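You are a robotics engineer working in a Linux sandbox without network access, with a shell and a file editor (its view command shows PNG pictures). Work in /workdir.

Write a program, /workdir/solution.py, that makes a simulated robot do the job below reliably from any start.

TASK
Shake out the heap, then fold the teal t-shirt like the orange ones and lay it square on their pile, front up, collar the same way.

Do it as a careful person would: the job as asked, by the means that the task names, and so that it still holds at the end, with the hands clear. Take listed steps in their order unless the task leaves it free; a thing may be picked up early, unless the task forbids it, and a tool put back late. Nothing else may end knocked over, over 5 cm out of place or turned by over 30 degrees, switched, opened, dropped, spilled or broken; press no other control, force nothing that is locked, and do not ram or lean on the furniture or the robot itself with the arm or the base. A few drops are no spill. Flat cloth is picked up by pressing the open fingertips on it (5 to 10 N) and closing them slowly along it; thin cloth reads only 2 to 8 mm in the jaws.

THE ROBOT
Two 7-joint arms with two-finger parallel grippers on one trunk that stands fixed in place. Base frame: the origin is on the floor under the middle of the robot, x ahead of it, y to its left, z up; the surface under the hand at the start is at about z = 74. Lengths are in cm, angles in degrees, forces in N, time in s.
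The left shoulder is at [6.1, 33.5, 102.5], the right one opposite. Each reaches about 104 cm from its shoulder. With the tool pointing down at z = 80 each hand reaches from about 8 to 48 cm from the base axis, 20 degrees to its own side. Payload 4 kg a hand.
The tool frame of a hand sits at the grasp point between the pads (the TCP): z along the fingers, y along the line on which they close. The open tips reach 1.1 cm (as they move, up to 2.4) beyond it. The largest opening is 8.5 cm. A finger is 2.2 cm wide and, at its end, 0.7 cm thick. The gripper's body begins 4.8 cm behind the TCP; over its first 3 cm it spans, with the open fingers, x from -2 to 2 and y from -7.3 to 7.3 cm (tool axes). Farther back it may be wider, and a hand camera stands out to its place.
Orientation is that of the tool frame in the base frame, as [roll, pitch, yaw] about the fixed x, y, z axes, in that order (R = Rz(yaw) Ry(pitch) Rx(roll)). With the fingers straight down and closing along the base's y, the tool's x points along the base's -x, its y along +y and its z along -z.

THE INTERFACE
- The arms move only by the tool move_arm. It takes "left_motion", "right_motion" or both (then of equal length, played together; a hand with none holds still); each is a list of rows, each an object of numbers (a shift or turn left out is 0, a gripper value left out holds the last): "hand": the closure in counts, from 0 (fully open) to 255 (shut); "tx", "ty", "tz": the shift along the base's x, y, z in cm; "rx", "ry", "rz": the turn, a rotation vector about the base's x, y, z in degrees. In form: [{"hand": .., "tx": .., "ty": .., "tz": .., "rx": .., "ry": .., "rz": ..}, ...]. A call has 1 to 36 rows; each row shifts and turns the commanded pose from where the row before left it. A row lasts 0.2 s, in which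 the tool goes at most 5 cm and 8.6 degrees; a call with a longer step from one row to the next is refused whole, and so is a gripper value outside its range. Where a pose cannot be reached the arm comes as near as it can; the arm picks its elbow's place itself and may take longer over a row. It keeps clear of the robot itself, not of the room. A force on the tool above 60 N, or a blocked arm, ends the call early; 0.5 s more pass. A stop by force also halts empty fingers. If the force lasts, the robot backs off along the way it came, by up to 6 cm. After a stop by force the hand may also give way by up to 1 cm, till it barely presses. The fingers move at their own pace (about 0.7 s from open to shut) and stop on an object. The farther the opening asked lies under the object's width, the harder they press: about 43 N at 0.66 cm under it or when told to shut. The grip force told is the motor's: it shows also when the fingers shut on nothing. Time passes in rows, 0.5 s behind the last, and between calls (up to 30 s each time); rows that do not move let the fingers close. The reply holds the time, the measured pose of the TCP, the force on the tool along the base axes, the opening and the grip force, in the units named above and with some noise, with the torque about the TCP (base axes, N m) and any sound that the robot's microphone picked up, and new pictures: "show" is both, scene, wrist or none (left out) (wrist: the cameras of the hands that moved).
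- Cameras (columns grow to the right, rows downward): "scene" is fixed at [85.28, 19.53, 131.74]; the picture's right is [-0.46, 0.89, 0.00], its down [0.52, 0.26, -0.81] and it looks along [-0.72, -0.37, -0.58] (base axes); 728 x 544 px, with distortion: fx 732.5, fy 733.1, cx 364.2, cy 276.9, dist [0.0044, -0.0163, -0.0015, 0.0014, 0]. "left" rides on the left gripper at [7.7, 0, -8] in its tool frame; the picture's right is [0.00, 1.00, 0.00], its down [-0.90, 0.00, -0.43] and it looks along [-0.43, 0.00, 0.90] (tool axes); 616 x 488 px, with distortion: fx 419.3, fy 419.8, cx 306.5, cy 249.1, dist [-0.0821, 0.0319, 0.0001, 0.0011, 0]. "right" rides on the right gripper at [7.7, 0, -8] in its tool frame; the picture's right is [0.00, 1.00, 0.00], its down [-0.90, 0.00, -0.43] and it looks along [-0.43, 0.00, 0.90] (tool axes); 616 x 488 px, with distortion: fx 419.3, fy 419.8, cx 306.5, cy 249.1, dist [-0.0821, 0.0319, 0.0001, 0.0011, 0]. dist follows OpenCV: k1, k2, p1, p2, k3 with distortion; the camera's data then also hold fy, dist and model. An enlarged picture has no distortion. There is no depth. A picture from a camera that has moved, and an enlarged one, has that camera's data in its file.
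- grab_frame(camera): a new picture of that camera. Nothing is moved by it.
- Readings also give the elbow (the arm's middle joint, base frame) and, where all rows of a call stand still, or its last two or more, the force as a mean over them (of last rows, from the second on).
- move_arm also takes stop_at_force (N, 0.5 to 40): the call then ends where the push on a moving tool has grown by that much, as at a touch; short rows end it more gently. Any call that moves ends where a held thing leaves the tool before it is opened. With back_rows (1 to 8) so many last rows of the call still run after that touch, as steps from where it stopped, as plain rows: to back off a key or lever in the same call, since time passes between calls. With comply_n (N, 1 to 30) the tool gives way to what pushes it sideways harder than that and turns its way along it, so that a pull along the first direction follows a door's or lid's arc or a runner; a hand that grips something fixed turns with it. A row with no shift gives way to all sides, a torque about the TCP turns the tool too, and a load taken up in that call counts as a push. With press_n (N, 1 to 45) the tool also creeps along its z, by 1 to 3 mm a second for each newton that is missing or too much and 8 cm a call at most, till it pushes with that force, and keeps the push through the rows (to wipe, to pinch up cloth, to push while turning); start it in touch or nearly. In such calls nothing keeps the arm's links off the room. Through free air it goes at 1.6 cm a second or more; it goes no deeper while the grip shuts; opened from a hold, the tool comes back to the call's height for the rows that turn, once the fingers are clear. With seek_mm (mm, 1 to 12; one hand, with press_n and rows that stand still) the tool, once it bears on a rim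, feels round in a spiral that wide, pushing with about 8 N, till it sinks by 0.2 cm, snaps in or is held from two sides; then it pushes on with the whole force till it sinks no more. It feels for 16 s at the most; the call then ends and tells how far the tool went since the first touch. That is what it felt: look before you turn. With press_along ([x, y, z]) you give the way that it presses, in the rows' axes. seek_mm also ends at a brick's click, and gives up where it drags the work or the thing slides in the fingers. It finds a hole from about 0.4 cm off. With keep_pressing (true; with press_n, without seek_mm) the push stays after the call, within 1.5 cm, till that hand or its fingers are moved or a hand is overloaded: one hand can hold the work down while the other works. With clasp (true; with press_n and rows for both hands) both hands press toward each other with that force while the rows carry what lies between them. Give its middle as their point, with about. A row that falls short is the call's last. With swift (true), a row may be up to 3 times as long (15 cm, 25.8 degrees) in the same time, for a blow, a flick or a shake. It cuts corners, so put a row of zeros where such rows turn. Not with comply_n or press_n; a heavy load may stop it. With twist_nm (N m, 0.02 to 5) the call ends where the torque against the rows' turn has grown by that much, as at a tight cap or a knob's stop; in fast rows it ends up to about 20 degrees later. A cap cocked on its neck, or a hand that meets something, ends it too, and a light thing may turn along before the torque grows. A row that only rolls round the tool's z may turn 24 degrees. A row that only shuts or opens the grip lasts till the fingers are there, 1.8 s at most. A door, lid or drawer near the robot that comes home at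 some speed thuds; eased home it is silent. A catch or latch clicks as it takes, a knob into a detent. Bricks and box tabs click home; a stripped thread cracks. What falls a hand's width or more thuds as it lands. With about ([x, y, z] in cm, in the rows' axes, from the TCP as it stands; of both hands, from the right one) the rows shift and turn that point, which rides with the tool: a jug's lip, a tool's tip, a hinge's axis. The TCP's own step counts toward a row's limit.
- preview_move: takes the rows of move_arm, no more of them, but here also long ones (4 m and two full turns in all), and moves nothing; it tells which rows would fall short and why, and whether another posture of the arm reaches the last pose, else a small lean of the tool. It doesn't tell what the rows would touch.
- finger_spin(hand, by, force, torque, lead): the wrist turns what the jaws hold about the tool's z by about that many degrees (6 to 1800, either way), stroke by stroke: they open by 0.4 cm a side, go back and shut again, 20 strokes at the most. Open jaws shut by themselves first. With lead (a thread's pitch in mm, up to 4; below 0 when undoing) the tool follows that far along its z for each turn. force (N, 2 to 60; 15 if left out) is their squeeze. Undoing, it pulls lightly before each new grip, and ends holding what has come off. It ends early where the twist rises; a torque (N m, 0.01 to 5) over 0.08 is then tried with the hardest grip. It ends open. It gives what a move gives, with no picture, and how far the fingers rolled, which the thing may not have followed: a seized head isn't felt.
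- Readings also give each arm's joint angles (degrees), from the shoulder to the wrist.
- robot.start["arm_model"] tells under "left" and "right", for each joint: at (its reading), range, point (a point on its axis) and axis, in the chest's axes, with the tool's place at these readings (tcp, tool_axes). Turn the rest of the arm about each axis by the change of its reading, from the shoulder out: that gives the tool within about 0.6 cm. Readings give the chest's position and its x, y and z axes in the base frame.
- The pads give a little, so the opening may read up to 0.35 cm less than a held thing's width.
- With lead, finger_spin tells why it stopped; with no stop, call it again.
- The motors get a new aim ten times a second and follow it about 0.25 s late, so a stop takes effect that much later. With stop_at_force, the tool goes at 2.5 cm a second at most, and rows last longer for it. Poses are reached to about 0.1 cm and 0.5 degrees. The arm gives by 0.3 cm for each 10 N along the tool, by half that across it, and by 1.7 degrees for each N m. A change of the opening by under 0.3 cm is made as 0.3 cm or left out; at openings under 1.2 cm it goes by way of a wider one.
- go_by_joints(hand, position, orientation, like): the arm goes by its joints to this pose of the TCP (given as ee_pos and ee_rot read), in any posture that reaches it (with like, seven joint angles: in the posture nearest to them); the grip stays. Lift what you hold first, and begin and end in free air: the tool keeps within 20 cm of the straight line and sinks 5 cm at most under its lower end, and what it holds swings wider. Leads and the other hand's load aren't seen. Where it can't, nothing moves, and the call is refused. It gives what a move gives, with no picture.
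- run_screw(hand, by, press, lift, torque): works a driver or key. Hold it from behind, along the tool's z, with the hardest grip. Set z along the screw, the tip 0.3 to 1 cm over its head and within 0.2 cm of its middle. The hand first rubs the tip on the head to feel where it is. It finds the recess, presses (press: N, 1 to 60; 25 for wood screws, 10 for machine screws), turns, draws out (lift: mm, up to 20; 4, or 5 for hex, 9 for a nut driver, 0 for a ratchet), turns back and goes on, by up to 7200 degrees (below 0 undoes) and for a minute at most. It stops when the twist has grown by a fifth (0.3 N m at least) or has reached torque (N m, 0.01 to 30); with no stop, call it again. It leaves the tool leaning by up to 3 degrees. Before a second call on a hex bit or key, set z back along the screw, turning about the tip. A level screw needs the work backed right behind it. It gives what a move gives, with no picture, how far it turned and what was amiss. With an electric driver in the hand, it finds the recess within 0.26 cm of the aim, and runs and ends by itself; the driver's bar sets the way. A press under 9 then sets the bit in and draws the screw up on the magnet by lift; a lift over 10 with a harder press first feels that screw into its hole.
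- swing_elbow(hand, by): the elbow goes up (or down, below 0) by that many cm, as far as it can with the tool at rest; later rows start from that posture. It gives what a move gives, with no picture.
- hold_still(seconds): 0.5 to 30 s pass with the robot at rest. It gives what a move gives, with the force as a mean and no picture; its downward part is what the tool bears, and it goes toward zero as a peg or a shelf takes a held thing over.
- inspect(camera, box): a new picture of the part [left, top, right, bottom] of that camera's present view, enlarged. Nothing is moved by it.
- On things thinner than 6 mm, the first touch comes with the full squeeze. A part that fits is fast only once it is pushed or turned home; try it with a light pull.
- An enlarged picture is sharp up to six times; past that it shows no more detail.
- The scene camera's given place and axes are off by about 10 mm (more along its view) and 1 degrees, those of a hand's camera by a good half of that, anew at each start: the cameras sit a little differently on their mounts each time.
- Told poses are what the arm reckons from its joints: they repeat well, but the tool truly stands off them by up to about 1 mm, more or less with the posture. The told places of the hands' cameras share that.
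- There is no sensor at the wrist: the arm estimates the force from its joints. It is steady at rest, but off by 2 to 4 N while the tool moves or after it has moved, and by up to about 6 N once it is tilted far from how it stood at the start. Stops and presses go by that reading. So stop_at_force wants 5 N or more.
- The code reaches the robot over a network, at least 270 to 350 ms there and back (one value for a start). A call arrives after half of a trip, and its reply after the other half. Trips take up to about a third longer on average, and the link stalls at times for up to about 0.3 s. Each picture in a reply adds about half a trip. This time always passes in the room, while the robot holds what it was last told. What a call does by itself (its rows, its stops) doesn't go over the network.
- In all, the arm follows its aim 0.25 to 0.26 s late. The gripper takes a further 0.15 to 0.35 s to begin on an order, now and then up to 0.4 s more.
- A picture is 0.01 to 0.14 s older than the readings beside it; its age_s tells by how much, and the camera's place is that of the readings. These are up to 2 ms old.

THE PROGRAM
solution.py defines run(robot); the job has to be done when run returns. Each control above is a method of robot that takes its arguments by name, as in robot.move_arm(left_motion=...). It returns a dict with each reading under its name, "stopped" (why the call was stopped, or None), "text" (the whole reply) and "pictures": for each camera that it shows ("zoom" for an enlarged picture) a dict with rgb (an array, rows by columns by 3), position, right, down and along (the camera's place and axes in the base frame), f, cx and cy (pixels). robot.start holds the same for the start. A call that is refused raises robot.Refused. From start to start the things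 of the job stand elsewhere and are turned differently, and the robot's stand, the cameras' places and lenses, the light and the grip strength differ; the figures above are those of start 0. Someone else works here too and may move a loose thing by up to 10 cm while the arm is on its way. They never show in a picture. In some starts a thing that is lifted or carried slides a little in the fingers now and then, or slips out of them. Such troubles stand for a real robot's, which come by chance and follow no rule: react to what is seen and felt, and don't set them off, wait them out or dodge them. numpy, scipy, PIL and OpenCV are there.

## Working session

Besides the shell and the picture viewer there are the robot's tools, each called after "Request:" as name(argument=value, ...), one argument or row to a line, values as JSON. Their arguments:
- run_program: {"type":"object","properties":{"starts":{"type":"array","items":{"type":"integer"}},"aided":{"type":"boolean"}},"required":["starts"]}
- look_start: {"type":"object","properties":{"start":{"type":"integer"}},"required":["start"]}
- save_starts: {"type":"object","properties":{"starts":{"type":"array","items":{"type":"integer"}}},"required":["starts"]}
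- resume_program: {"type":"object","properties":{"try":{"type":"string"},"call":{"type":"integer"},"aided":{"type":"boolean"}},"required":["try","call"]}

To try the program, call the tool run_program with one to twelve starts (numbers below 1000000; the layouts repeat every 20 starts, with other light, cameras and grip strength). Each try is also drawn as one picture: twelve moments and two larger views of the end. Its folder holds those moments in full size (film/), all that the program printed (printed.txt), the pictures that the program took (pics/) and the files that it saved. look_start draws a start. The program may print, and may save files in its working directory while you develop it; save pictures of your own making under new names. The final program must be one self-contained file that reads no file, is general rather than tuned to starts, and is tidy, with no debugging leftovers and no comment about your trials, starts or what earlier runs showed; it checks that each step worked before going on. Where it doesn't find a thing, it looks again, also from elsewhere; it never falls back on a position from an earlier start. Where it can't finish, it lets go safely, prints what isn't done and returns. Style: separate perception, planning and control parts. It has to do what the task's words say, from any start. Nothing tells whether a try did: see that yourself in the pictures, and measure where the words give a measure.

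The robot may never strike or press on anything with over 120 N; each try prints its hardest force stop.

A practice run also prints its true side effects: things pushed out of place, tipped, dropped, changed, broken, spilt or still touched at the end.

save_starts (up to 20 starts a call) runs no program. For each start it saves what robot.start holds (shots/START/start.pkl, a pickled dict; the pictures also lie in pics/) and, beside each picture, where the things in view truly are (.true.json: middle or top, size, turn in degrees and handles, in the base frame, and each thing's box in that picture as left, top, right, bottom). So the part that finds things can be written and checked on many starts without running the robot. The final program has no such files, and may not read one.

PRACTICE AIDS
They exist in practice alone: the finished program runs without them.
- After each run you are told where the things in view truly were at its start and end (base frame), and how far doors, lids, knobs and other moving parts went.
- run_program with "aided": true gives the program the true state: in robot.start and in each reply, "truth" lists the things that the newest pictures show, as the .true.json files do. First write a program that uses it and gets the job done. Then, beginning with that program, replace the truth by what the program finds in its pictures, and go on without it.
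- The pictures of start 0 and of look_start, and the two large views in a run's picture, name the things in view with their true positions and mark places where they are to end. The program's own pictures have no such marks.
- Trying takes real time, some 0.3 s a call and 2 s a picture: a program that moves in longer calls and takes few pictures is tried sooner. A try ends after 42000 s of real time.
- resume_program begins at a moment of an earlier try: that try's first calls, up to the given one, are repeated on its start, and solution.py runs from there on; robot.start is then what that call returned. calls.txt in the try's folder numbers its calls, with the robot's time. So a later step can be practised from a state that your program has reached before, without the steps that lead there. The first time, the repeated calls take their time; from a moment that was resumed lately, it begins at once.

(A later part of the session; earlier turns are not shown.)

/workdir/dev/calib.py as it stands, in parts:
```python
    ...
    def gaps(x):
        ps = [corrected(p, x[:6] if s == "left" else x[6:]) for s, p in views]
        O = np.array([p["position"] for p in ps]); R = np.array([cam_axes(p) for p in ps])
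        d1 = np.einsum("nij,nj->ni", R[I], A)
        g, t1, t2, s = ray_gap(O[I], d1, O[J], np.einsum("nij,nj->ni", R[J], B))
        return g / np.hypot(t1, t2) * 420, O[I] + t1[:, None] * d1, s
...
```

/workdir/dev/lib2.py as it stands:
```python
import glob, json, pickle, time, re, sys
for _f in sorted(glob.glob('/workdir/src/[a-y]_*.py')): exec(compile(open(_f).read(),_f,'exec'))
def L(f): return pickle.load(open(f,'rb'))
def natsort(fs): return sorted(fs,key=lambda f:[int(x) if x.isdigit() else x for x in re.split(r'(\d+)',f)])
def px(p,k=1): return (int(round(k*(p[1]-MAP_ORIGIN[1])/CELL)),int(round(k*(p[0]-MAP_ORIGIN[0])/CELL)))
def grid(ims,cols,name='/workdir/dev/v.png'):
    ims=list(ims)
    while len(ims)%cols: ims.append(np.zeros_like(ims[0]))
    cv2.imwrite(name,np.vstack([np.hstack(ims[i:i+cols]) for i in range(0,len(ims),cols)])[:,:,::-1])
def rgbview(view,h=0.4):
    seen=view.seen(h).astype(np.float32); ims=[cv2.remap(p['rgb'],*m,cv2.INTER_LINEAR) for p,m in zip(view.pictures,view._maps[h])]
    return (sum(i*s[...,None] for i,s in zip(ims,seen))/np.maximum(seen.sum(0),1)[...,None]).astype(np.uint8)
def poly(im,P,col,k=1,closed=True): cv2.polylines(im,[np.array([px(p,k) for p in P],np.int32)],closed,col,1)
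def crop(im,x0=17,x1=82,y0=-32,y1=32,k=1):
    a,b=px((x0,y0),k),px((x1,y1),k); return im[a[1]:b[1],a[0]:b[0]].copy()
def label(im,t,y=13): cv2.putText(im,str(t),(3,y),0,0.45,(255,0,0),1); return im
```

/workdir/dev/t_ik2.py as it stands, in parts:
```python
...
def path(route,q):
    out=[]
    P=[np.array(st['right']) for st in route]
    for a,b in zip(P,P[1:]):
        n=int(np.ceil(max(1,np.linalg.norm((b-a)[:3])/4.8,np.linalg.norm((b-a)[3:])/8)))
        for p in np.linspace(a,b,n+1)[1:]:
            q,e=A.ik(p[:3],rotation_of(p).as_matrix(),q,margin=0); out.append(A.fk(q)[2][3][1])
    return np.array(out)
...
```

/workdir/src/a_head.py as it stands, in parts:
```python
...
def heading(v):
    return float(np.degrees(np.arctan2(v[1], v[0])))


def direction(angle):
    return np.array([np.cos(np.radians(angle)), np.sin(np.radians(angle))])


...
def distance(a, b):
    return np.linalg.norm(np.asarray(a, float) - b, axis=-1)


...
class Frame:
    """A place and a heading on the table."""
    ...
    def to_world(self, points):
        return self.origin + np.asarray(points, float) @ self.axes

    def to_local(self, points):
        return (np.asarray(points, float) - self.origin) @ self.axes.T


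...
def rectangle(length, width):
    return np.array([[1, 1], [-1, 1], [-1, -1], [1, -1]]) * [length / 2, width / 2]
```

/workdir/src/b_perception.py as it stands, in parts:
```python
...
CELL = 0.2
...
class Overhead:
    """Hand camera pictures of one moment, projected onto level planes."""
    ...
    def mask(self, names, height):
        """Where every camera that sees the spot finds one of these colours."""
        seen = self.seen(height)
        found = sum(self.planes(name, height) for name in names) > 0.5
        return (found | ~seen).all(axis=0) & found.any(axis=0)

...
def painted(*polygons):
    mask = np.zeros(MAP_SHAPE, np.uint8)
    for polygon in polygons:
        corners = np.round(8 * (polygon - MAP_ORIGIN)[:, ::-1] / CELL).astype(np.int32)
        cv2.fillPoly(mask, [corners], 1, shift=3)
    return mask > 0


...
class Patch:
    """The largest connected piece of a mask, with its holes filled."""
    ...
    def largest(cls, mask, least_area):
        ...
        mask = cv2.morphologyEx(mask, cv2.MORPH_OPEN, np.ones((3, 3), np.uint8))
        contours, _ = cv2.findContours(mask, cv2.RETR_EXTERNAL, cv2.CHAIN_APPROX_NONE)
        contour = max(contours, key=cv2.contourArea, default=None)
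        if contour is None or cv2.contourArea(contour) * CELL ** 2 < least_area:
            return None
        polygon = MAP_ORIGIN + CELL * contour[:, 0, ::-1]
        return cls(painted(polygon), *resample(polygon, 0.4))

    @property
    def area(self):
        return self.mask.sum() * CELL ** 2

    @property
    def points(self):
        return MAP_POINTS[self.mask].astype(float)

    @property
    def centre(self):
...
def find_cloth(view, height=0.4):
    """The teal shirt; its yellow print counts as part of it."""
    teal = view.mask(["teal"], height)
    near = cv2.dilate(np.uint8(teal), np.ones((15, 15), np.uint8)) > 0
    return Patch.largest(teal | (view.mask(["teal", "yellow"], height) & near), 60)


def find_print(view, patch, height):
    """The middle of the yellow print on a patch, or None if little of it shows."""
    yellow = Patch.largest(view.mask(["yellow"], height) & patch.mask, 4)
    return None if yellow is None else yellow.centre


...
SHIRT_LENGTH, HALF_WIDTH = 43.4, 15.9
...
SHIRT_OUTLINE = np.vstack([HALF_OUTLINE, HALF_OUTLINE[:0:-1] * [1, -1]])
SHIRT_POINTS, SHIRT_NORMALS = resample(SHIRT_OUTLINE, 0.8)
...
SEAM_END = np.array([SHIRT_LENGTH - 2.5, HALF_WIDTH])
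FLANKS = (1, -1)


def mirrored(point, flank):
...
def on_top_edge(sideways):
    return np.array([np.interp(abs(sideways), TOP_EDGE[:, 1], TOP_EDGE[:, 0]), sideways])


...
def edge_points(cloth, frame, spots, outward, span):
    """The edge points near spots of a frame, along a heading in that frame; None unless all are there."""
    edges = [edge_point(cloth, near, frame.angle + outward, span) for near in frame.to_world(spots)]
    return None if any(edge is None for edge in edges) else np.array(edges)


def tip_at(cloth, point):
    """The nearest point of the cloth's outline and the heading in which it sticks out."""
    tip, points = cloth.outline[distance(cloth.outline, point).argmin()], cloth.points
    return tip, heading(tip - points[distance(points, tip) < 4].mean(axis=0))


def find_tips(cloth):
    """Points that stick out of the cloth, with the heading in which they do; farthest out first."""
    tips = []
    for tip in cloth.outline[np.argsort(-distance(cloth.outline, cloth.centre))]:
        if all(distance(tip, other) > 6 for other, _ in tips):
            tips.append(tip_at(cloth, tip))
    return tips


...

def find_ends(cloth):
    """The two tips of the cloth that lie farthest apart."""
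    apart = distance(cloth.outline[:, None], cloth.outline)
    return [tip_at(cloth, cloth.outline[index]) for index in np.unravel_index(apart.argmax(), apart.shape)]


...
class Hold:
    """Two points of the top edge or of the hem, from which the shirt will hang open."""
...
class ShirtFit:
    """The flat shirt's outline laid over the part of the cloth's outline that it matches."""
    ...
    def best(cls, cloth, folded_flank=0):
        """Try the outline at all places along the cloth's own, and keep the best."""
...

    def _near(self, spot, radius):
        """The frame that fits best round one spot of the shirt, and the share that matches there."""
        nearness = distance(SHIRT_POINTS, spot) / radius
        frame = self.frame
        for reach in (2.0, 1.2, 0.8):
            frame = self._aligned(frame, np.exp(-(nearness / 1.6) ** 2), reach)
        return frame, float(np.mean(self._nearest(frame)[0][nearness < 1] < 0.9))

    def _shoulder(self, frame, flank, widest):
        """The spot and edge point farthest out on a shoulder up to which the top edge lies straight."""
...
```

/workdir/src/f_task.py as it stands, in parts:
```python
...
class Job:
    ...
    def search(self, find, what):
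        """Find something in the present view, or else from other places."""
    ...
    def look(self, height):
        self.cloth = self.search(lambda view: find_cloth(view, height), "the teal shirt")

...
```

View /workdir/dev/v.png

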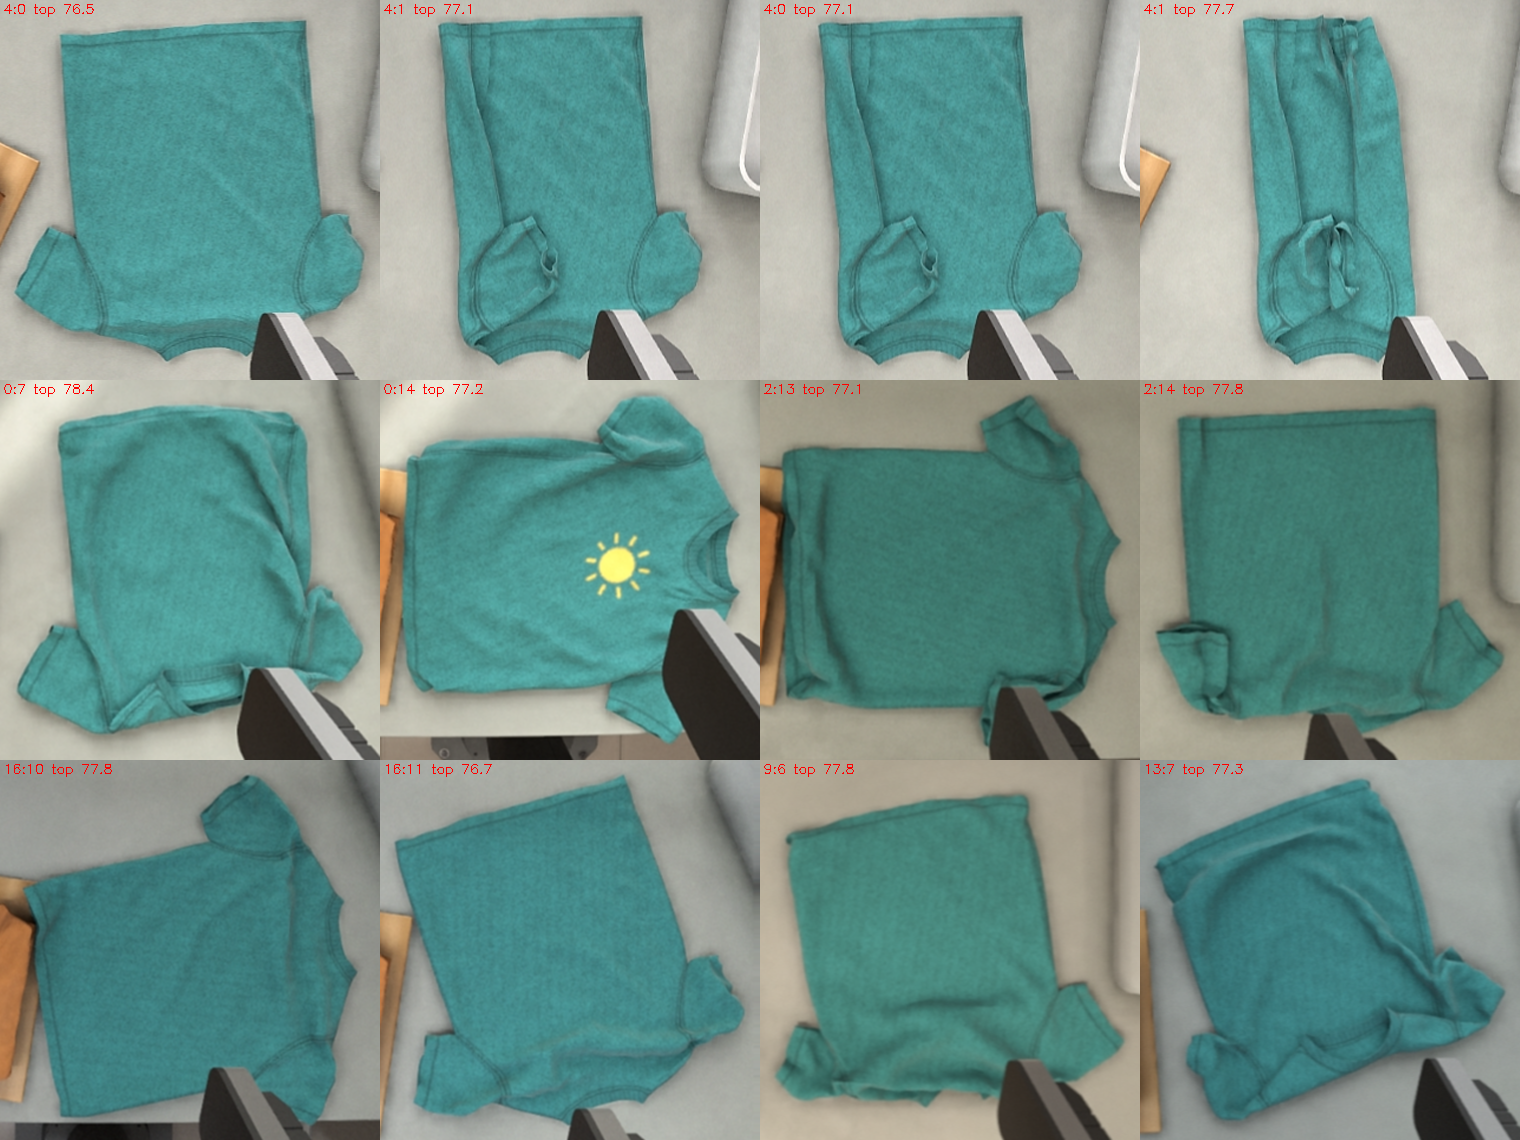

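```bash
cd /workdir && for s in 7 9 16; do echo "== $s"; grep -v '^ *$' runs/014_start$s/printed.txt | awk '/^DO (fold|carry)/{p=1} /^LOOK/{p=0} p' | sed -e 's/real=[0-9]* //' -e 's/ g[0-9.]* q7=[^|]*|/ |/g' -e "s/{'show': 'scene'}//" -e 's/ None//' | grep -v "n=1 \|wrist\|STEP" | cut -c1-230; done
```

```text
== 7
DO fold a flank {'left': ([42.0, 19.9, 76.2, -1.4, 20.0, -0.5], [41.6, 2.0, 78.0, -1.4, 20.4, 14.5]), 'right': ([69.2, 14.3, 76.1, -1.4, 22.0, -0.5], [69.1, 4.4, 78.0, -1.4, 20.4, 14.5])}
   t=332.8 n=22 {} | l [42.0, 19.8, 76.8] F[-0.5, -1.8, 0.9] w3.6 | r [69.2, 14.3, 76.8] F[-1.4, 2.2, 0.4] w3.64 |
   t=339.0 n=3 {'press_n': 7.0} | l [42.2, 19.7, 76.8] F[-0.4, -1.5, 7.6] w0.56 | r [69.6, 14.3, 76.7] F[-0.5, 0.9, 7.2] w0.28 |
   t=342.1 n=11  | l [41.5, 2.1, 77.6] F[0.1, 1.3, 1.4] w0.52 | r [68.9, 4.4, 77.4] F[-0.9, 0.0, 2.4] w0.28 |
   t=345.8 n=6 {} | l [41.5, -1.0, 90.1] F[-0.4, 0.0, -1.3] w3.04 | r [69.0, 1.4, 90.0] F[1.0, -0.5, -0.1] w3.0 |
DO fold a flank {'right': ([41.9, -20.1, 76.2, 0.1, 20.0, 0.0], [41.9, 1.4, 78.0, 0.1, 20.0, -15.0]), 'left': ([69.3, -12.5, 76.2, 0.1, 20.0, 0.0], [69.3, -4.4, 78.0, 0.1, 20.0, -15.0])}
   t=358.9 n=22 {} | l [69.2, -12.5, 76.9] F[-0.2, -1.3, 1.6] w3.6 | r [41.9, -20.1, 76.9] F[0.4, 2.5, 0.7] w3.64 |
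   t=365.1 n=3 {'press_n': 7.0} | r [42.2, -20.0, 76.8] F[2.0, 0.3, 7.6] w0.36 | l [69.7, -12.6, 76.9] F[-1.6, 1.0, 7.4] w0.52 |
   t=368.4 n=11  | l [69.2, -4.3, 77.4] F[1.0, -1.1, 0.3] w0.32 | r [41.7, 1.3, 77.7] F[1.1, -0.2, 3.5] w0.36 |
   t=372.3 n=6 {} | l [69.2, -1.3, 89.8] F[0.5, -1.5, -0.1] w3.04 | r [41.9, 4.3, 89.9] F[0.3, 0.6, 0.0] w2.95 |
DO fold in half {'left': ([71.3, 11.6, 76.3, 93.3, 0.0, 0.0], [34.1, 9.5, 78.7, 93.3, 0.0, 0.0]), 'right': ([70.5, -3.2, 76.2, 93.3, -1.2, 20.0], [34.9, -5.3, 78.6, 93.3, -1.2, 20.0])}
   t=386.6 n=24 {} | l [71.3, 11.6, 77.5] F[-0.8, -0.4, 0.1] w4.84 | r [70.5, -3.3, 77.2] F[-0.3, 0.4, 2.4] w4.84 |
   t=389.1 n=3 {'press_n': 7.0} | l [71.3, 11.6, 76.8] F[-2.8, 0.6, 6.2] w0.36 | r [70.5, -3.0, 76.8] F[1.4, -1.6, 7.1] w0.28 |
   t=393.3 n=16  | l [34.0, 9.5, 78.4] F[0.7, 0.0, -1.9] w0.36 | r [34.8, -5.3, 78.3] F[0.9, -0.2, 1.3] w0.28 |
   t=397.1 n=6 {} | l [30.6, 9.3, 90.7] F[-2.2, -0.4, -1.6] w2.95 | r [31.4, -5.5, 90.5] F[0.5, 0.9, 0.9] w3.0 |
DO carry to the pile {'right': ([49.7, -4.0, 76.2, 93.3, -1.1, 20.0], [31.2, 28.9, 83.0, 98.4, -2.9, 19.8]), 'left': ([48.2, 10.8, 76.3, 93.3, 0.0, 0.0], [28.5, 43.4, 83.1, 98.4, 0.0, 0.0])}
   t=415.7 n=24 {} | l [48.3, 10.8, 77.6] F[1.3, 0.9, 1.7] w4.84 | r [49.6, -3.9, 77.5] F[0.2, -0.1, 2.9] w4.8 |
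   t=419.2 n=3 {'press_n': 7.0} | r [49.6, -3.8, 77.3] F[0.5, 0.5, 7.5] w0.71 | l [48.3, 10.7, 77.2] F[0.5, -0.5, 7.3] w0.84 |
   t=423.4 n=13  | l [49.3, 46.4, 104.8] F[-0.8, -2.1, -1.4] w0.8 | r [51.9, 31.3, 104.5] F[1.0, 3.1, 0.3] w0.71 |
   t=426.4 n=10  | l [28.6, 43.4, 83.2] F[3.7, -0.4, 2.7] w0.84 | r [31.3, 28.9, 83.1] F[1.0, 2.0, 2.2] w0.71 |
   t=431.1 n=6 {} | l [25.0, 42.9, 95.2] F[-0.2, -0.4, -1.9] w3.04 | r [27.8, 28.3, 94.8] F[-0.5, -1.1, 1.8] w3.0 |
== 9
DO fold a flank {'right': ([38.5, 17.7, 76.2, -0.1, 20.0, -0.0], [38.5, 3.2, 78.0, -0.1, 20.0, 15.0]), 'left': ([66.7, 13.6, 76.3, -0.1, 0.0, 0.0], [66.7, 5.3, 78.1, -0.1, 0.0, 15.0])}
   t=291.8 n=22 {} | l [66.6, 13.7, 76.9] F[-0.4, -3.1, 3.0] w3.6 | r [38.5, 17.7, 76.9] F[0.7, 0.7, 1.5] w3.64 |
   t=295.0 n=3 {'press_n': 7.0} | r [38.7, 17.8, 76.9] F[1.1, -0.7, 7.2] w0.6 | l [66.7, 13.6, 76.6] F[-1.5, -1.3, 8.0] w0.36 |
   t=297.6 n=8  | l [66.6, 5.5, 77.9] F[0.7, -0.9, 2.8] w0.36 | r [38.4, 3.0, 77.5] F[-0.1, -0.8, 1.2] w0.6 |
   t=302.0 n=6 {} | l [66.4, 2.4, 90.1] F[0.3, -0.5, 2.3] w2.96 | r [38.6, 0.2, 90.0] F[1.1, -0.4, -2.1] w3.0 |
DO fold a flank {'right': ([39.2, -18.5, 76.2, 1.4, 20.0, 0.5], [38.8, -1.6, 78.0, 1.4, 20.3, -14.5]), 'left': ([66.8, -13.0, 76.2, 1.4, 12.0, -2.0], [67.1, -3.9, 78.1, 1.4, 0.4, -15.0])}
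   t=316.6 n=22 {} | l [66.8, -12.9, 76.9] F[-1.0, -3.0, 2.1] w3.64 | r [39.3, -18.4, 76.9] F[0.0, -2.0, 1.7] w3.64 |
   t=322.9 n=3 {'press_n': 7.0} | r [39.4, -18.3, 77.0] F[0.0, -0.1, 7.0] w0.4 | l [67.0, -12.9, 76.8] F[-1.6, -0.6, 6.8] w0.4 |
   t=325.6 n=9  | l [66.9, -4.0, 77.8] F[-1.6, -1.3, 1.3] w0.4 | r [38.8, -1.7, 77.6] F[1.1, -1.2, -0.8] w0.36 |
   t=329.6 n=6 {} | l [67.1, -0.9, 90.1] F[0.4, -1.4, 1.3] w3.0 | r [38.8, 1.4, 90.0] F[-0.1, 0.2, -0.6] w2.96 |
DO fold in half {'left': ([68.2, 7.9, 76.3, 92.7, 0.0, 0.0], [31.1, 6.1, 78.7, 92.7, 0.0, 0.0]), 'right': ([68.3, -6.1, 76.3, -87.3, 0.0, 0.0], [31.8, -7.9, 78.7, -87.3, 0.0, 0.0])}
   t=341.9 n=23 {} | l [68.2, 8.0, 77.4] F[-0.2, -2.0, 2.1] w4.84 | r [68.2, -6.1, 77.5] F[1.4, -0.6, 0.1] w4.8 |
   t=348.2 n=3 {'press_n': 7.0} | l [68.3, 7.9, 77.0] F[-2.4, -1.7, 6.8] w0.2 | r [68.4, -6.1, 76.8] F[-0.2, -2.6, 6.4] w0.72 |
   t=351.9 n=14  | l [31.0, 6.1, 78.4] F[1.1, -0.6, 2.4] w0.2 | r [31.7, -8.0, 78.2] F[1.1, -0.6, 0.1] w0.72 |
   t=355.9 n=6 {} | l [27.6, 6.0, 90.6] F[-2.4, -1.1, 2.6] w3.0 | r [28.2, -8.1, 90.6] F[0.1, -0.6, -1.1] w3.0 |
DO carry to the pile {'right': ([46.9, -8.2, 76.2, 93.8, -1.3, 20.0], [37.5, 28.3, 83.0, 96.6, -2.3, 19.9]), 'left': ([46.4, 6.5, 76.3, 93.8, 0.0, 0.0], [36.2, 43.0, 83.1, 96.6, 0.0, 0.0])}
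   t=374.2 n=24 {} | l [46.5, 6.5, 77.5] F[0.5, -2.5, 2.8] w4.84 | r [46.8, -8.3, 77.5] F[0.8, -0.6, -1.6] w4.84 |
   t=376.3 n=3 {'press_n': 7.0} | r [46.8, -8.0, 77.1] F[0.0, -0.3, 7.3] w0.76 | l [46.6, 6.5, 77.4] F[0.3, -1.0, 5.1] w0.72 |
   t=380.2 n=14  | l [58.0, 45.6, 105.8] F[-1.3, -3.0, 4.1] w0.72 | r [58.6, 30.3, 105.0] F[3.1, 1.7, -0.6] w0.76 |
   t=383.4 n=10  | l [36.2, 43.0, 83.2] F[1.3, -1.3, 4.1] w0.72 | r [37.5, 28.2, 83.1] F[1.8, 0.6, -1.5] w0.76 |
   t=387.5 n=6 {} | l [32.8, 42.6, 95.0] F[-0.7, 0.5, 3.8] w3.0 | r [33.9, 27.9, 95.0] F[2.5, -0.4, -0.3] w3.04 |
== 16
DO fold a flank {'right': ([40.3, 6.3, 76.3, 16.4, 0.0, 0.0], [44.1, -6.4, 78.1, 16.4, -4.2, 14.4]), 'left': ([67.5, 11.1, 76.3, 16.4, 0.0, 0.0], [69.6, 2.7, 78.2, 16.4, 5.8, 10.4])}
   t=373.2 n=20 {} | l [67.5, 11.1, 76.9] F[0.3, -1.6, 1.1] w3.69 | r [40.3, 6.3, 77.0] F[1.5, -2.5, 0.2] w3.69 |
   t=375.2 n=3 {'press_n': 7.0} | r [40.6, 6.4, 76.8] F[1.0, -5.5, 8.3] w0.49 | l [67.7, 10.9, 76.6] F[-0.4, -3.0, 7.7] w0.34 |
   t=377.4 n=7  | l [69.5, 3.0, 77.6] F[-0.5, -1.8, 0.2] w0.34 | r [43.8, -6.5, 77.7] F[-0.3, -0.1, 0.5] w0.49 |
   t=381.5 n=6 {} | l [70.3, 0.0, 90.2] F[1.5, -1.3, 1.7] w3.04 | r [44.9, -9.3, 90.2] F[0.6, -1.0, -0.5] w3.0 |
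```

```bash
cd /workdir && python -c "
import cv2,numpy as np,glob
ims=[]
for s in (7,9):
    f=sorted(glob.glob(f'runs/014_start{s}/film/*.png'))[-1]; im=cv2.imread(f); print(im.shape)
    b,g,r=im.astype(float).transpose(2,0,1); m=cv2.morphologyEx(np.uint8((g>1.3*r)&(b<1.22*g)&(b>0.72*g)),cv2.MORPH_OPEN,np.ones((7,7))); ys,xs=np.nonzero(m)
    ims.append(cv2.resize(cv2.getRectSubPix(im,(240,200),(float(np.median(xs)),float(np.median(ys))+10)),None,fx=3,fy=3,interpolation=cv2.INTER_CUBIC))
cv2.imwrite('dev/v.png',np.hstack(ims))"
```

```text
(400, 640, 3)
(400, 640, 3)
```

View /workdir/dev/v.png

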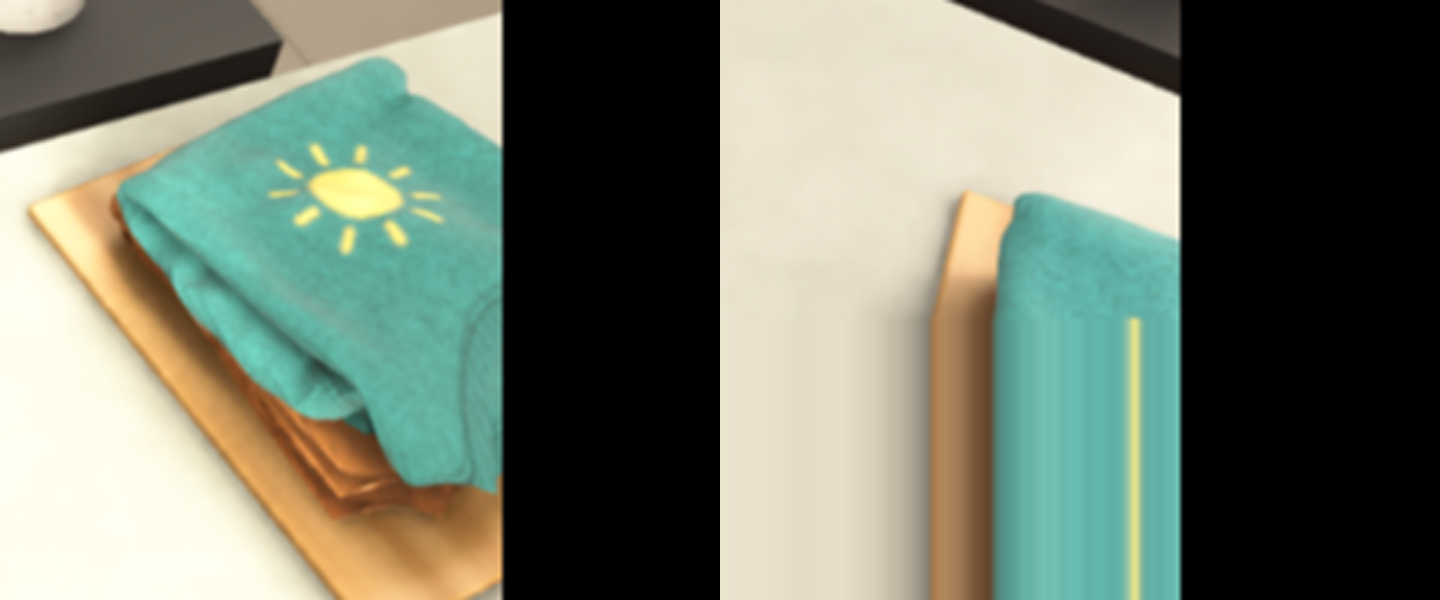

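```bash
cd /workdir && cat dev/t_hold.py | head -30; cat > dev/mkset.py <<'EOF'
"""Collects the states after a stretch or a lay: dev/states.pkl"""
exec(open('/workdir/dev/lib2.py').read())
import os
out=L('/workdir/dev/states.pkl') if os.path.exists('/workdir/dev/states.pkl') else {}
for run in sys.argv[1:]:
  for f in natsort(glob.glob(f'/workdir/runs/{run}_start*/look*.pkl')):
    key=run+'/'+':'.join(re.findall(r'start(\d+)/look(\d+)',f)[0])
    d=L(f)
    if key in out or not d['plan'] or len(d['pictures'])<2: continue
    v=Overhead(d['pictures']); c=find_cloth(v,0.4)
    if c is None: continue
    t=[t for t in d['truth'] or [] if 'teal' in t['name']]
    out[key]=dict(after=d['plan'][0],poly=c.outline,truth=t[0] if t else None,rgb=cv2.imencode('.jpg',rgbview(v))[1],sun=find_print(v,c,0.4),edge=d['edge'],things=d['things'])
pickle.dump(out,open('/workdir/dev/states.pkl','wb')); print(len(out))
EOF
python dev/mkset.py 014; python - <<'EOF'
import pickle
d=pickle.load(open('/workdir/dev/samples.pkl','rb')); print(type(d),len(d)); x=d[0] if isinstance(d,list) else next(iter(d.items())); print([type(v) for v in x] if not isinstance(x,dict) else {k:type(v) for k,v in x.items()})
EOF
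```

```text
exec(open('/workdir/dev/lib2.py').read())
S=L('/workdir/dev/samples.pkl')
for n,(m,o,nr),im,t in S:
    c=Patch(m,o,nr); t0=time.time(); fit=ShirtFit.best(c); sh=fit.shoulder_hold(15); hh=fit.hem_hold()
    err=distance(fit.frame.to_world([1.7,0]),np.array(t['neck'][:2]))
    print(f"{n:22s} open {t['lies_open']:.2f} sc{fit.score:4.0f} a{fit.frame.angle:5.0f} neckerr{err:5.1f} sh {None if sh is None else sh.spots[:,1]} hem {hh is not None} flat {fit.body_is_flat} {np.mean(fit.gaps[ON_BODY]<1.4):.2f} extra {c.area-fit.covered:.0f} sleeve {fit.sleeve_reach():.1f} t{time.time()-t0:.2f}")
73
<class 'list'> 55
[<class 'str'>, <class 'tuple'>, <class 'numpy.ndarray'>, <class 'dict'>]
```

```bash
cd /workdir && python - <<'EOF'
exec(open('/workdir/dev/lib2.py').read())
S=L('/workdir/dev/samples.pkl'); out=L('/workdir/dev/states.pkl')
print([n for n,*_ in S], S[0][2].shape)
EOF
cat > dev/t_fit.py <<'EOF'
"""usage: t_fit.py regex-on-"key after" : fits and holds over stored states"""
exec(open('/workdir/dev/lib2.py').read())
import os
S=L('/workdir/dev/states.pkl'); ims=[]; K=float(os.environ.get('K',0.7))
for key,s in S.items():
    if not re.search(sys.argv[1],key+' '+s['after']): continue
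    c=Patch.largest(painted(s['poly']),10); fit=ShirtFit.best(c); t=s['truth']
    err=distance(fit.frame.to_world([1.7,0]),np.array(t['neck'][:2])) if t else -1
    im=cv2.imdecode(s['rgb'],1); poly(im,fit.frame.to_world(SHIRT_OUTLINE),(255,255,255))
    if t:
        cv2.circle(im,px(t['neck']),4,(255,0,0),-1)
        for i,p in enumerate(t['own_corners']): cv2.circle(im,px(p),4,(0,0,255) if i<2 else (255,150,0),-1)
    txt=''
    if 'holds' in globals():
        for k,h in enumerate(holds(fit)):
            txt+=f" {h.spots[:,1].round().tolist()}{'H' if h.sense>0 else 'T'}"
            for e in h.edges: poly(im,[e+direction(h.outward),e-4*direction(h.outward)],(255,0,255) if k==0 else (255,255,0),closed=False); cv2.circle(im,px(e),5,(255,0,255) if k==0 else (255,255,0),1)
    print(f"{key:12s} {s['after']:9s} area {c.area:4.0f} sc{fit.score:4.0f} a{fit.frame.angle:5.0f} neckerr{err:5.1f} extra {c.area-fit.covered:3.0f}{txt}")
    ims.append(label(cv2.resize(crop(im,14,82,-38,34),None,fx=K,fy=K,interpolation=cv2.INTER_AREA),f"{key} {fit.score:.0f}"))
grid(ims,int(os.environ.get('C',6)))
EOF
python dev/t_fit.py stretch
```

```text
['004_start0/laid21', '004_start0/laid27', '004_start0/laid33', '004_start1/laid21', '004_start1/laid27', '004_start1/laid33', '004_start2/laid21', '004_start2/laid27', '004_start2/laid33', '004_start3/laid21', '004_start3/laid27', '004_start3/laid33', '004_start4/laid21', '004_start4/laid27', '004_start4/laid33', '004_start5/laid21', '004_start5/laid27', '004_start5/laid33', '004_start6/laid21', '004_start6/laid27', '004_start6/laid33', '004_start7/laid21', '004_start7/laid27', '004_start8/laid21', '004_start8/laid27', '004_start8/laid33', '004_start9/laid21', '004_start9/laid27', '004_start9/laid33', '004_start10/laid21', '004_start10/laid27',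 '004_start10/laid33', '004_start11/laid21', '004_start11/laid27', '004_start11/laid33', '006_0_5', '006_0_6', '006_0_7', '006_0_8', '006_0_9', '006_0_10', '006_0_11', '006_4_3', '006_4_4', '006_4_5', '006_4_6', '006_4_7', '006_4_8', '006_10_3', '006_10_4', '006_10_6', '008_4_1', '008_4_2', '008_4_3', '009_4_1'] (500, 750, 3)
014/0:04     stretch   area  618 sc  64 a  111 neckerr  2.8 extra   5
014/0:06     stretch   area  810 sc  95 a -143 neckerr  0.8 extra  12
014/0:09     stretch   area  823 sc  92 a   97 neckerr 38.3 extra  34
014/0:11     stretch   area  744 sc  82 a -139 neckerr  0.6 extra   6
014/0:13     stretch   area  828 sc  92 a -145 neckerr  0.7 extra  10
014/2:04     stretch   area  672 sc  75 a  132 neckerr  4.3 extra  23
014/2:06     stretch   area  742 sc  82 a  137 neckerr  3.6 extra  38
014/2:08     stretch   area  767 sc  88 a  140 neckerr  2.1 extra   9
014/2:10     stretch   area  821 sc  95 a  145 neckerr  1.0 extra   6
014/2:12     stretch   area  873 sc 111 a  146 neckerr  0.2 extra   9
014/7:04     stretch   area  766 sc  98 a  137 neckerr  1.1 extra   8
014/7:06     stretch   area  827 sc 113 a  138 neckerr  0.5 extra  12
014/7:09     stretch   area  933 sc 107 a    8 neckerr 23.2 extra  20
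014/9:04     stretch   area  599 sc  68 a  123 neckerr  9.3 extra   5
014/9:05     stretch   area  938 sc  96 a  114 neckerr  0.6 extra   6
014/9:08     stretch   area  962 sc 109 a -131 neckerr  0.4 extra   7
014/13:04    stretch   area  912 sc  82 a  -11 neckerr 23.8 extra   2
014/13:06    stretch   area  928 sc 123 a  135 neckerr  0.4 extra   6
014/13:09    stretch   area  507 sc  71 a  174 neckerr 19.9 extra  25
014/13:11    stretch   area  445 sc  66 a  178 neckerr 21.1 extra  12
014/13:13    stretch   area  552 sc  62 a  127 neckerr  6.8 extra  78
014/13:14    stretch   area  606 sc  62 a  -90 neckerr 14.5 extra  36
014/16:04    stretch   area  592 sc  62 a  104 neckerr  3.5 extra   9
014/16:06    stretch   area  797 sc  97 a -121 neckerr  0.6 extra   7
014/16:09    stretch   area  960 sc 133 a -144 neckerr  0.3 extra  10
```

View /workdir/dev/v.png

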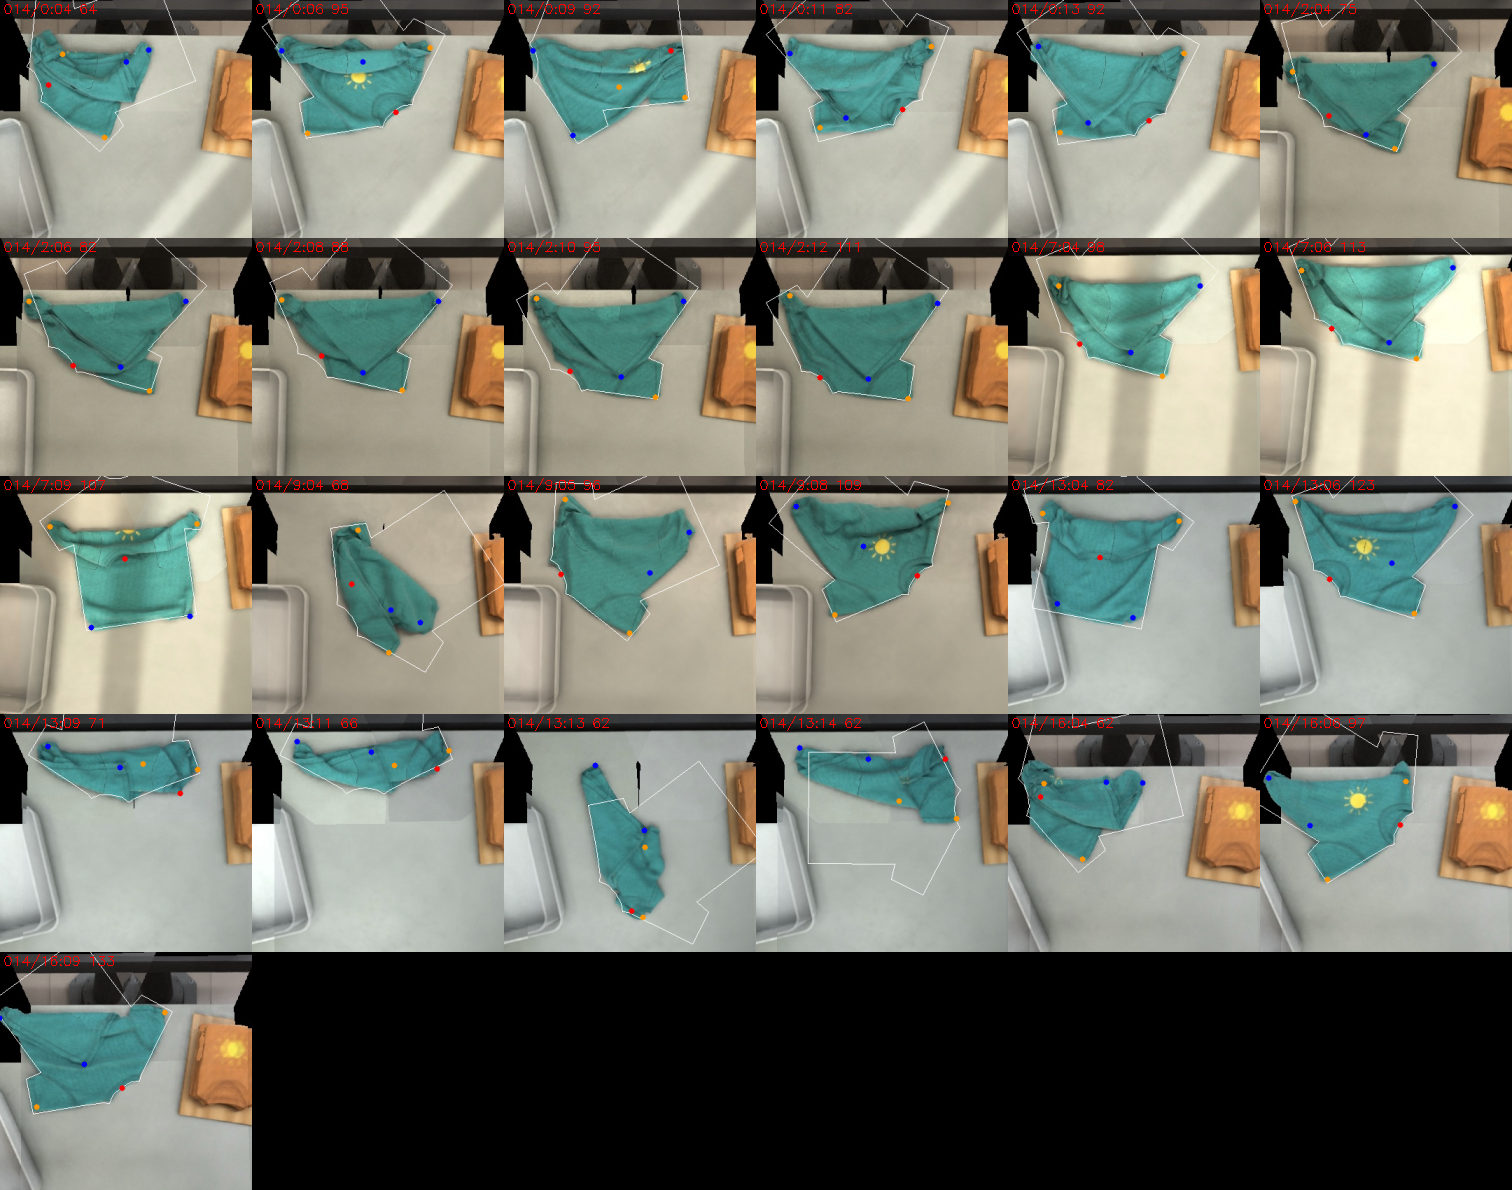

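```bash
cd /workdir && python - <<'EOF'
def sub(path, old, new, count=1):
    s=open(path).read(); assert old in s, (path, old); open(path,'w').write(s.replace(old,new,count))
b='src/b_perception.py'; f='src/f_task.py'; d='src/d_handlings.py'
s=open(b).read()
# tips: prefer those away from the last pinches; no separate hem corner finder
i=s.index('def find_tips'); j=s.index('def find_ends')
s=s[:i]+'''def find_tips(cloth, used):
    """Points that stick out of the cloth, with their headings; those far out and far from used spots first."""
    fresh = np.min([np.full(len(cloth.outline), 15.0), *(distance(cloth.outline, spot) for spot in used)], axis=0)
    tips = []
    for tip in cloth.outline[np.argsort(-distance(cloth.outline, cloth.centre) - fresh)]:
        if all(distance(tip, other) > 6 for other, _ in tips):
            tips.append(tip_at(cloth, tip))
    return tips


'''+s[j:]
i=s.index('    def _near('); j=s.index('    @property\n    def body_is_flat')
s=s[:i]+'''    def _shoulder(self, flank):
        """A point of the top edge near one shoulder, with cloth on both sides of it; None if there is none.

        A shirt that is doubled over may have its hem on the shoulder, so a sleeve that lies out is taken instead.
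        """
        sleeve_lies_out = np.mean(self.gaps[flank * SHIRT_POINTS[:, 1] > 18] < 1.2) > 0.6
        for out in np.arange(18.0 if sleeve_lies_out and self.cloth.area < OPEN_AREA else 15.0, 8.5, -1.0):
            spots = [on_top_edge(flank * (out + more)) for more in (0, -1.5, 1.5)]
            edges = edge_points(self.cloth, self.frame, spots, 180, 6.0)
            if edges is not None and np.ptp(self.frame.to_local(edges)[:, 0]) < 3:
                return edges[0]
        return None

    def top_hold(self):
        """The hold on both shoulders, if enough of the shirt's shape shows to tell where they are."""
        edges = [self._shoulder(flank) for flank in FLANKS]
        if self.score < 72 or self.cloth.area < 640 or any(edge is None for edge in edges):
            return None
        return Hold(self.frame.to_local(edges), np.array(edges), self.frame.angle + 180)

    def hem_hold(self):
        """The hold on both ends of the hem, if it lies free."""
        local = self.frame.to_local(self.cloth.outline)
        left, right = (self.cloth.outline[(local @ [1, flank]).argmax()] for flank in FLANKS)
        hem, reach = Frame((left + right) / 2, heading(left - right) - 90), distance(left, right) / 2 - 1.8
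        across = np.linspace([0, reach], [0, -reach], 7)
        edges = edge_points(self.cloth, hem, across, 0, 3.0)
        body = self.cloth.mask[painted(hem.to_world(rectangle(20, 2 * reach) - [11, 0]))].mean()
        beside = self.cloth.mask[painted(hem.to_world(rectangle(14, 60) - [7, 0]))].sum() * CELL ** 2 / 14
        if edges is None or not 10.5 < reach < 15.5 or body < 0.95 or beside > 2 * HALF_WIDTH + 2 or self.cloth.area < 850:
            return None
        return Hold(across[[0, -1]] + [SHIRT_LENGTH, 0], edges[[0, -1]], hem.angle)

'''+s[j:]
s=s.replace("FLANKS = (1, -1)\n","FLANKS = (1, -1)\nOPEN_AREA = 1050.0      # a shirt that covers less is doubled over\n",1)
open(b,'w').write(s)
EOF
sed -i 's/^import os$/import os\ndef holds(fit): return [h for h in (fit.hem_hold(),fit.top_hold()) if h]/' dev/t_fit.py; python dev/t_fit.py "stretch" | cut -c1-130;  cp dev/v.png dev/v1.png; python dev/t_fit.py "lay open" | cut -c1-130
```

```text
014/0:04     stretch   area  618 sc  64 a  111 neckerr  2.8 extra   5
014/0:06     stretch   area  810 sc  95 a -143 neckerr  0.8 extra  12 [18.0, -14.0]T
014/0:09     stretch   area  823 sc  92 a   97 neckerr 38.3 extra  34
014/0:11     stretch   area  744 sc  82 a -139 neckerr  0.6 extra   6 [15.0, -15.0]T
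014/0:13     stretch   area  828 sc  92 a -145 neckerr  0.7 extra  10 [15.0, -15.0]T
014/2:04     stretch   area  672 sc  75 a  132 neckerr  4.3 extra  23 [13.0, -18.0]T
014/2:06     stretch   area  742 sc  82 a  137 neckerr  3.6 extra  38 [15.0, -18.0]T
014/2:08     stretch   area  767 sc  88 a  140 neckerr  2.1 extra   9 [15.0, -18.0]T
014/2:10     stretch   area  821 sc  95 a  145 neckerr  1.0 extra   6 [15.0, -18.0]T
014/2:12     stretch   area  873 sc 111 a  146 neckerr  0.2 extra   9 [15.0, -18.0]T
014/7:04     stretch   area  766 sc  98 a  137 neckerr  1.1 extra   8 [15.0, -18.0]T
014/7:06     stretch   area  827 sc 113 a  138 neckerr  0.5 extra  12 [15.0, -18.0]T
014/7:09     stretch   area  933 sc 107 a    8 neckerr 23.2 extra  20 [12.0, -12.0]H
014/9:04     stretch   area  599 sc  68 a  123 neckerr  9.3 extra   5
014/9:05     stretch   area  938 sc  96 a  114 neckerr  0.6 extra   6 [15.0, -15.0]T
014/9:08     stretch   area  962 sc 109 a -131 neckerr  0.4 extra   7 [18.0, -15.0]T
014/13:04    stretch   area  912 sc  82 a  -11 neckerr 23.8 extra   2
014/13:06    stretch   area  928 sc 123 a  135 neckerr  0.4 extra   6 [15.0, -18.0]T
014/13:09    stretch   area  507 sc  71 a  174 neckerr 19.9 extra  25
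014/13:11    stretch   area  445 sc  66 a  178 neckerr 21.1 extra  12
014/13:13    stretch   area  552 sc  62 a  127 neckerr  6.8 extra  78
014/13:14    stretch   area  606 sc  62 a  -90 neckerr 14.5 extra  36
014/16:04    stretch   area  592 sc  62 a  104 neckerr  3.5 extra   9
014/16:06    stretch   area  797 sc  97 a -121 neckerr  0.6 extra   7 [18.0, -14.0]T
014/16:09    stretch   area  960 sc 133 a -144 neckerr  0.3 extra  10 [18.0, -15.0]T
014/0:07     lay open  area 1200 sc 115 a    6 neckerr 10.3 extra   7 [12.0, -12.0]H [15.0, -15.0]T
014/0:14     lay open  area 1330 sc 155 a   93 neckerr  0.5 extra   3 [13.0, -13.0]H [15.0, -15.0]T
014/2:13     lay open  area 1324 sc 159 a   87 neckerr  1.1 extra   2 [13.0, -13.0]H [13.0, -15.0]T
014/2:14     lay open  area 1251 sc 133 a    2 neckerr  5.2 extra   2 [14.0, -14.0]H [15.0, -15.0]T
014/7:07     lay open  area 1222 sc 119 a  113 neckerr  5.3 extra   4 [13.0, -15.0]T
014/7:10     lay open  area 1332 sc 167 a    2 neckerr  0.6 extra   2 [13.0, -13.0]H [15.0, -15.0]T
014/7:11     lay open  area 1421 sc 197 a   -1 neckerr  0.6 extra   7 [13.0, -13.0]H [15.0, -15.0]T
014/9:06     lay open  area 1241 sc 128 a    5 neckerr  7.0 extra   6 [13.0, -13.0]H [15.0, -15.0]T
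014/9:09     lay open  area 1082 sc 110 a   19 neckerr 14.1 extra   4 [13.0, -13.0]H
014/9:10     lay open  area 1369 sc 187 a   -0 neckerr  0.2 extra   3 [13.0, -13.0]H [15.0, -15.0]T
014/13:07    lay open  area 1178 sc 116 a   21 neckerr 11.9 extra   2 [12.0, -12.0]H [15.0, -15.0]T
014/16:07    lay open  area 1035 sc  95 a   24 neckerr 12.7 extra   3 [12.0, -12.0]H [13.0, -15.0]T
014/16:10    lay open  area 1411 sc 179 a  102 neckerr  0.2 extra  19 [13.0, -13.0]H [15.0, -15.0]T
014/16:11    lay open  area 1355 sc 159 a   20 neckerr  1.5 extra   7 [13.0, -13.0]H [15.0, -15.0]T
014/16:12    lay open  area 1396 sc 185 a   16 neckerr  0.4 extra  19 [13.0, -13.0]H [15.0, -15.0]T
```

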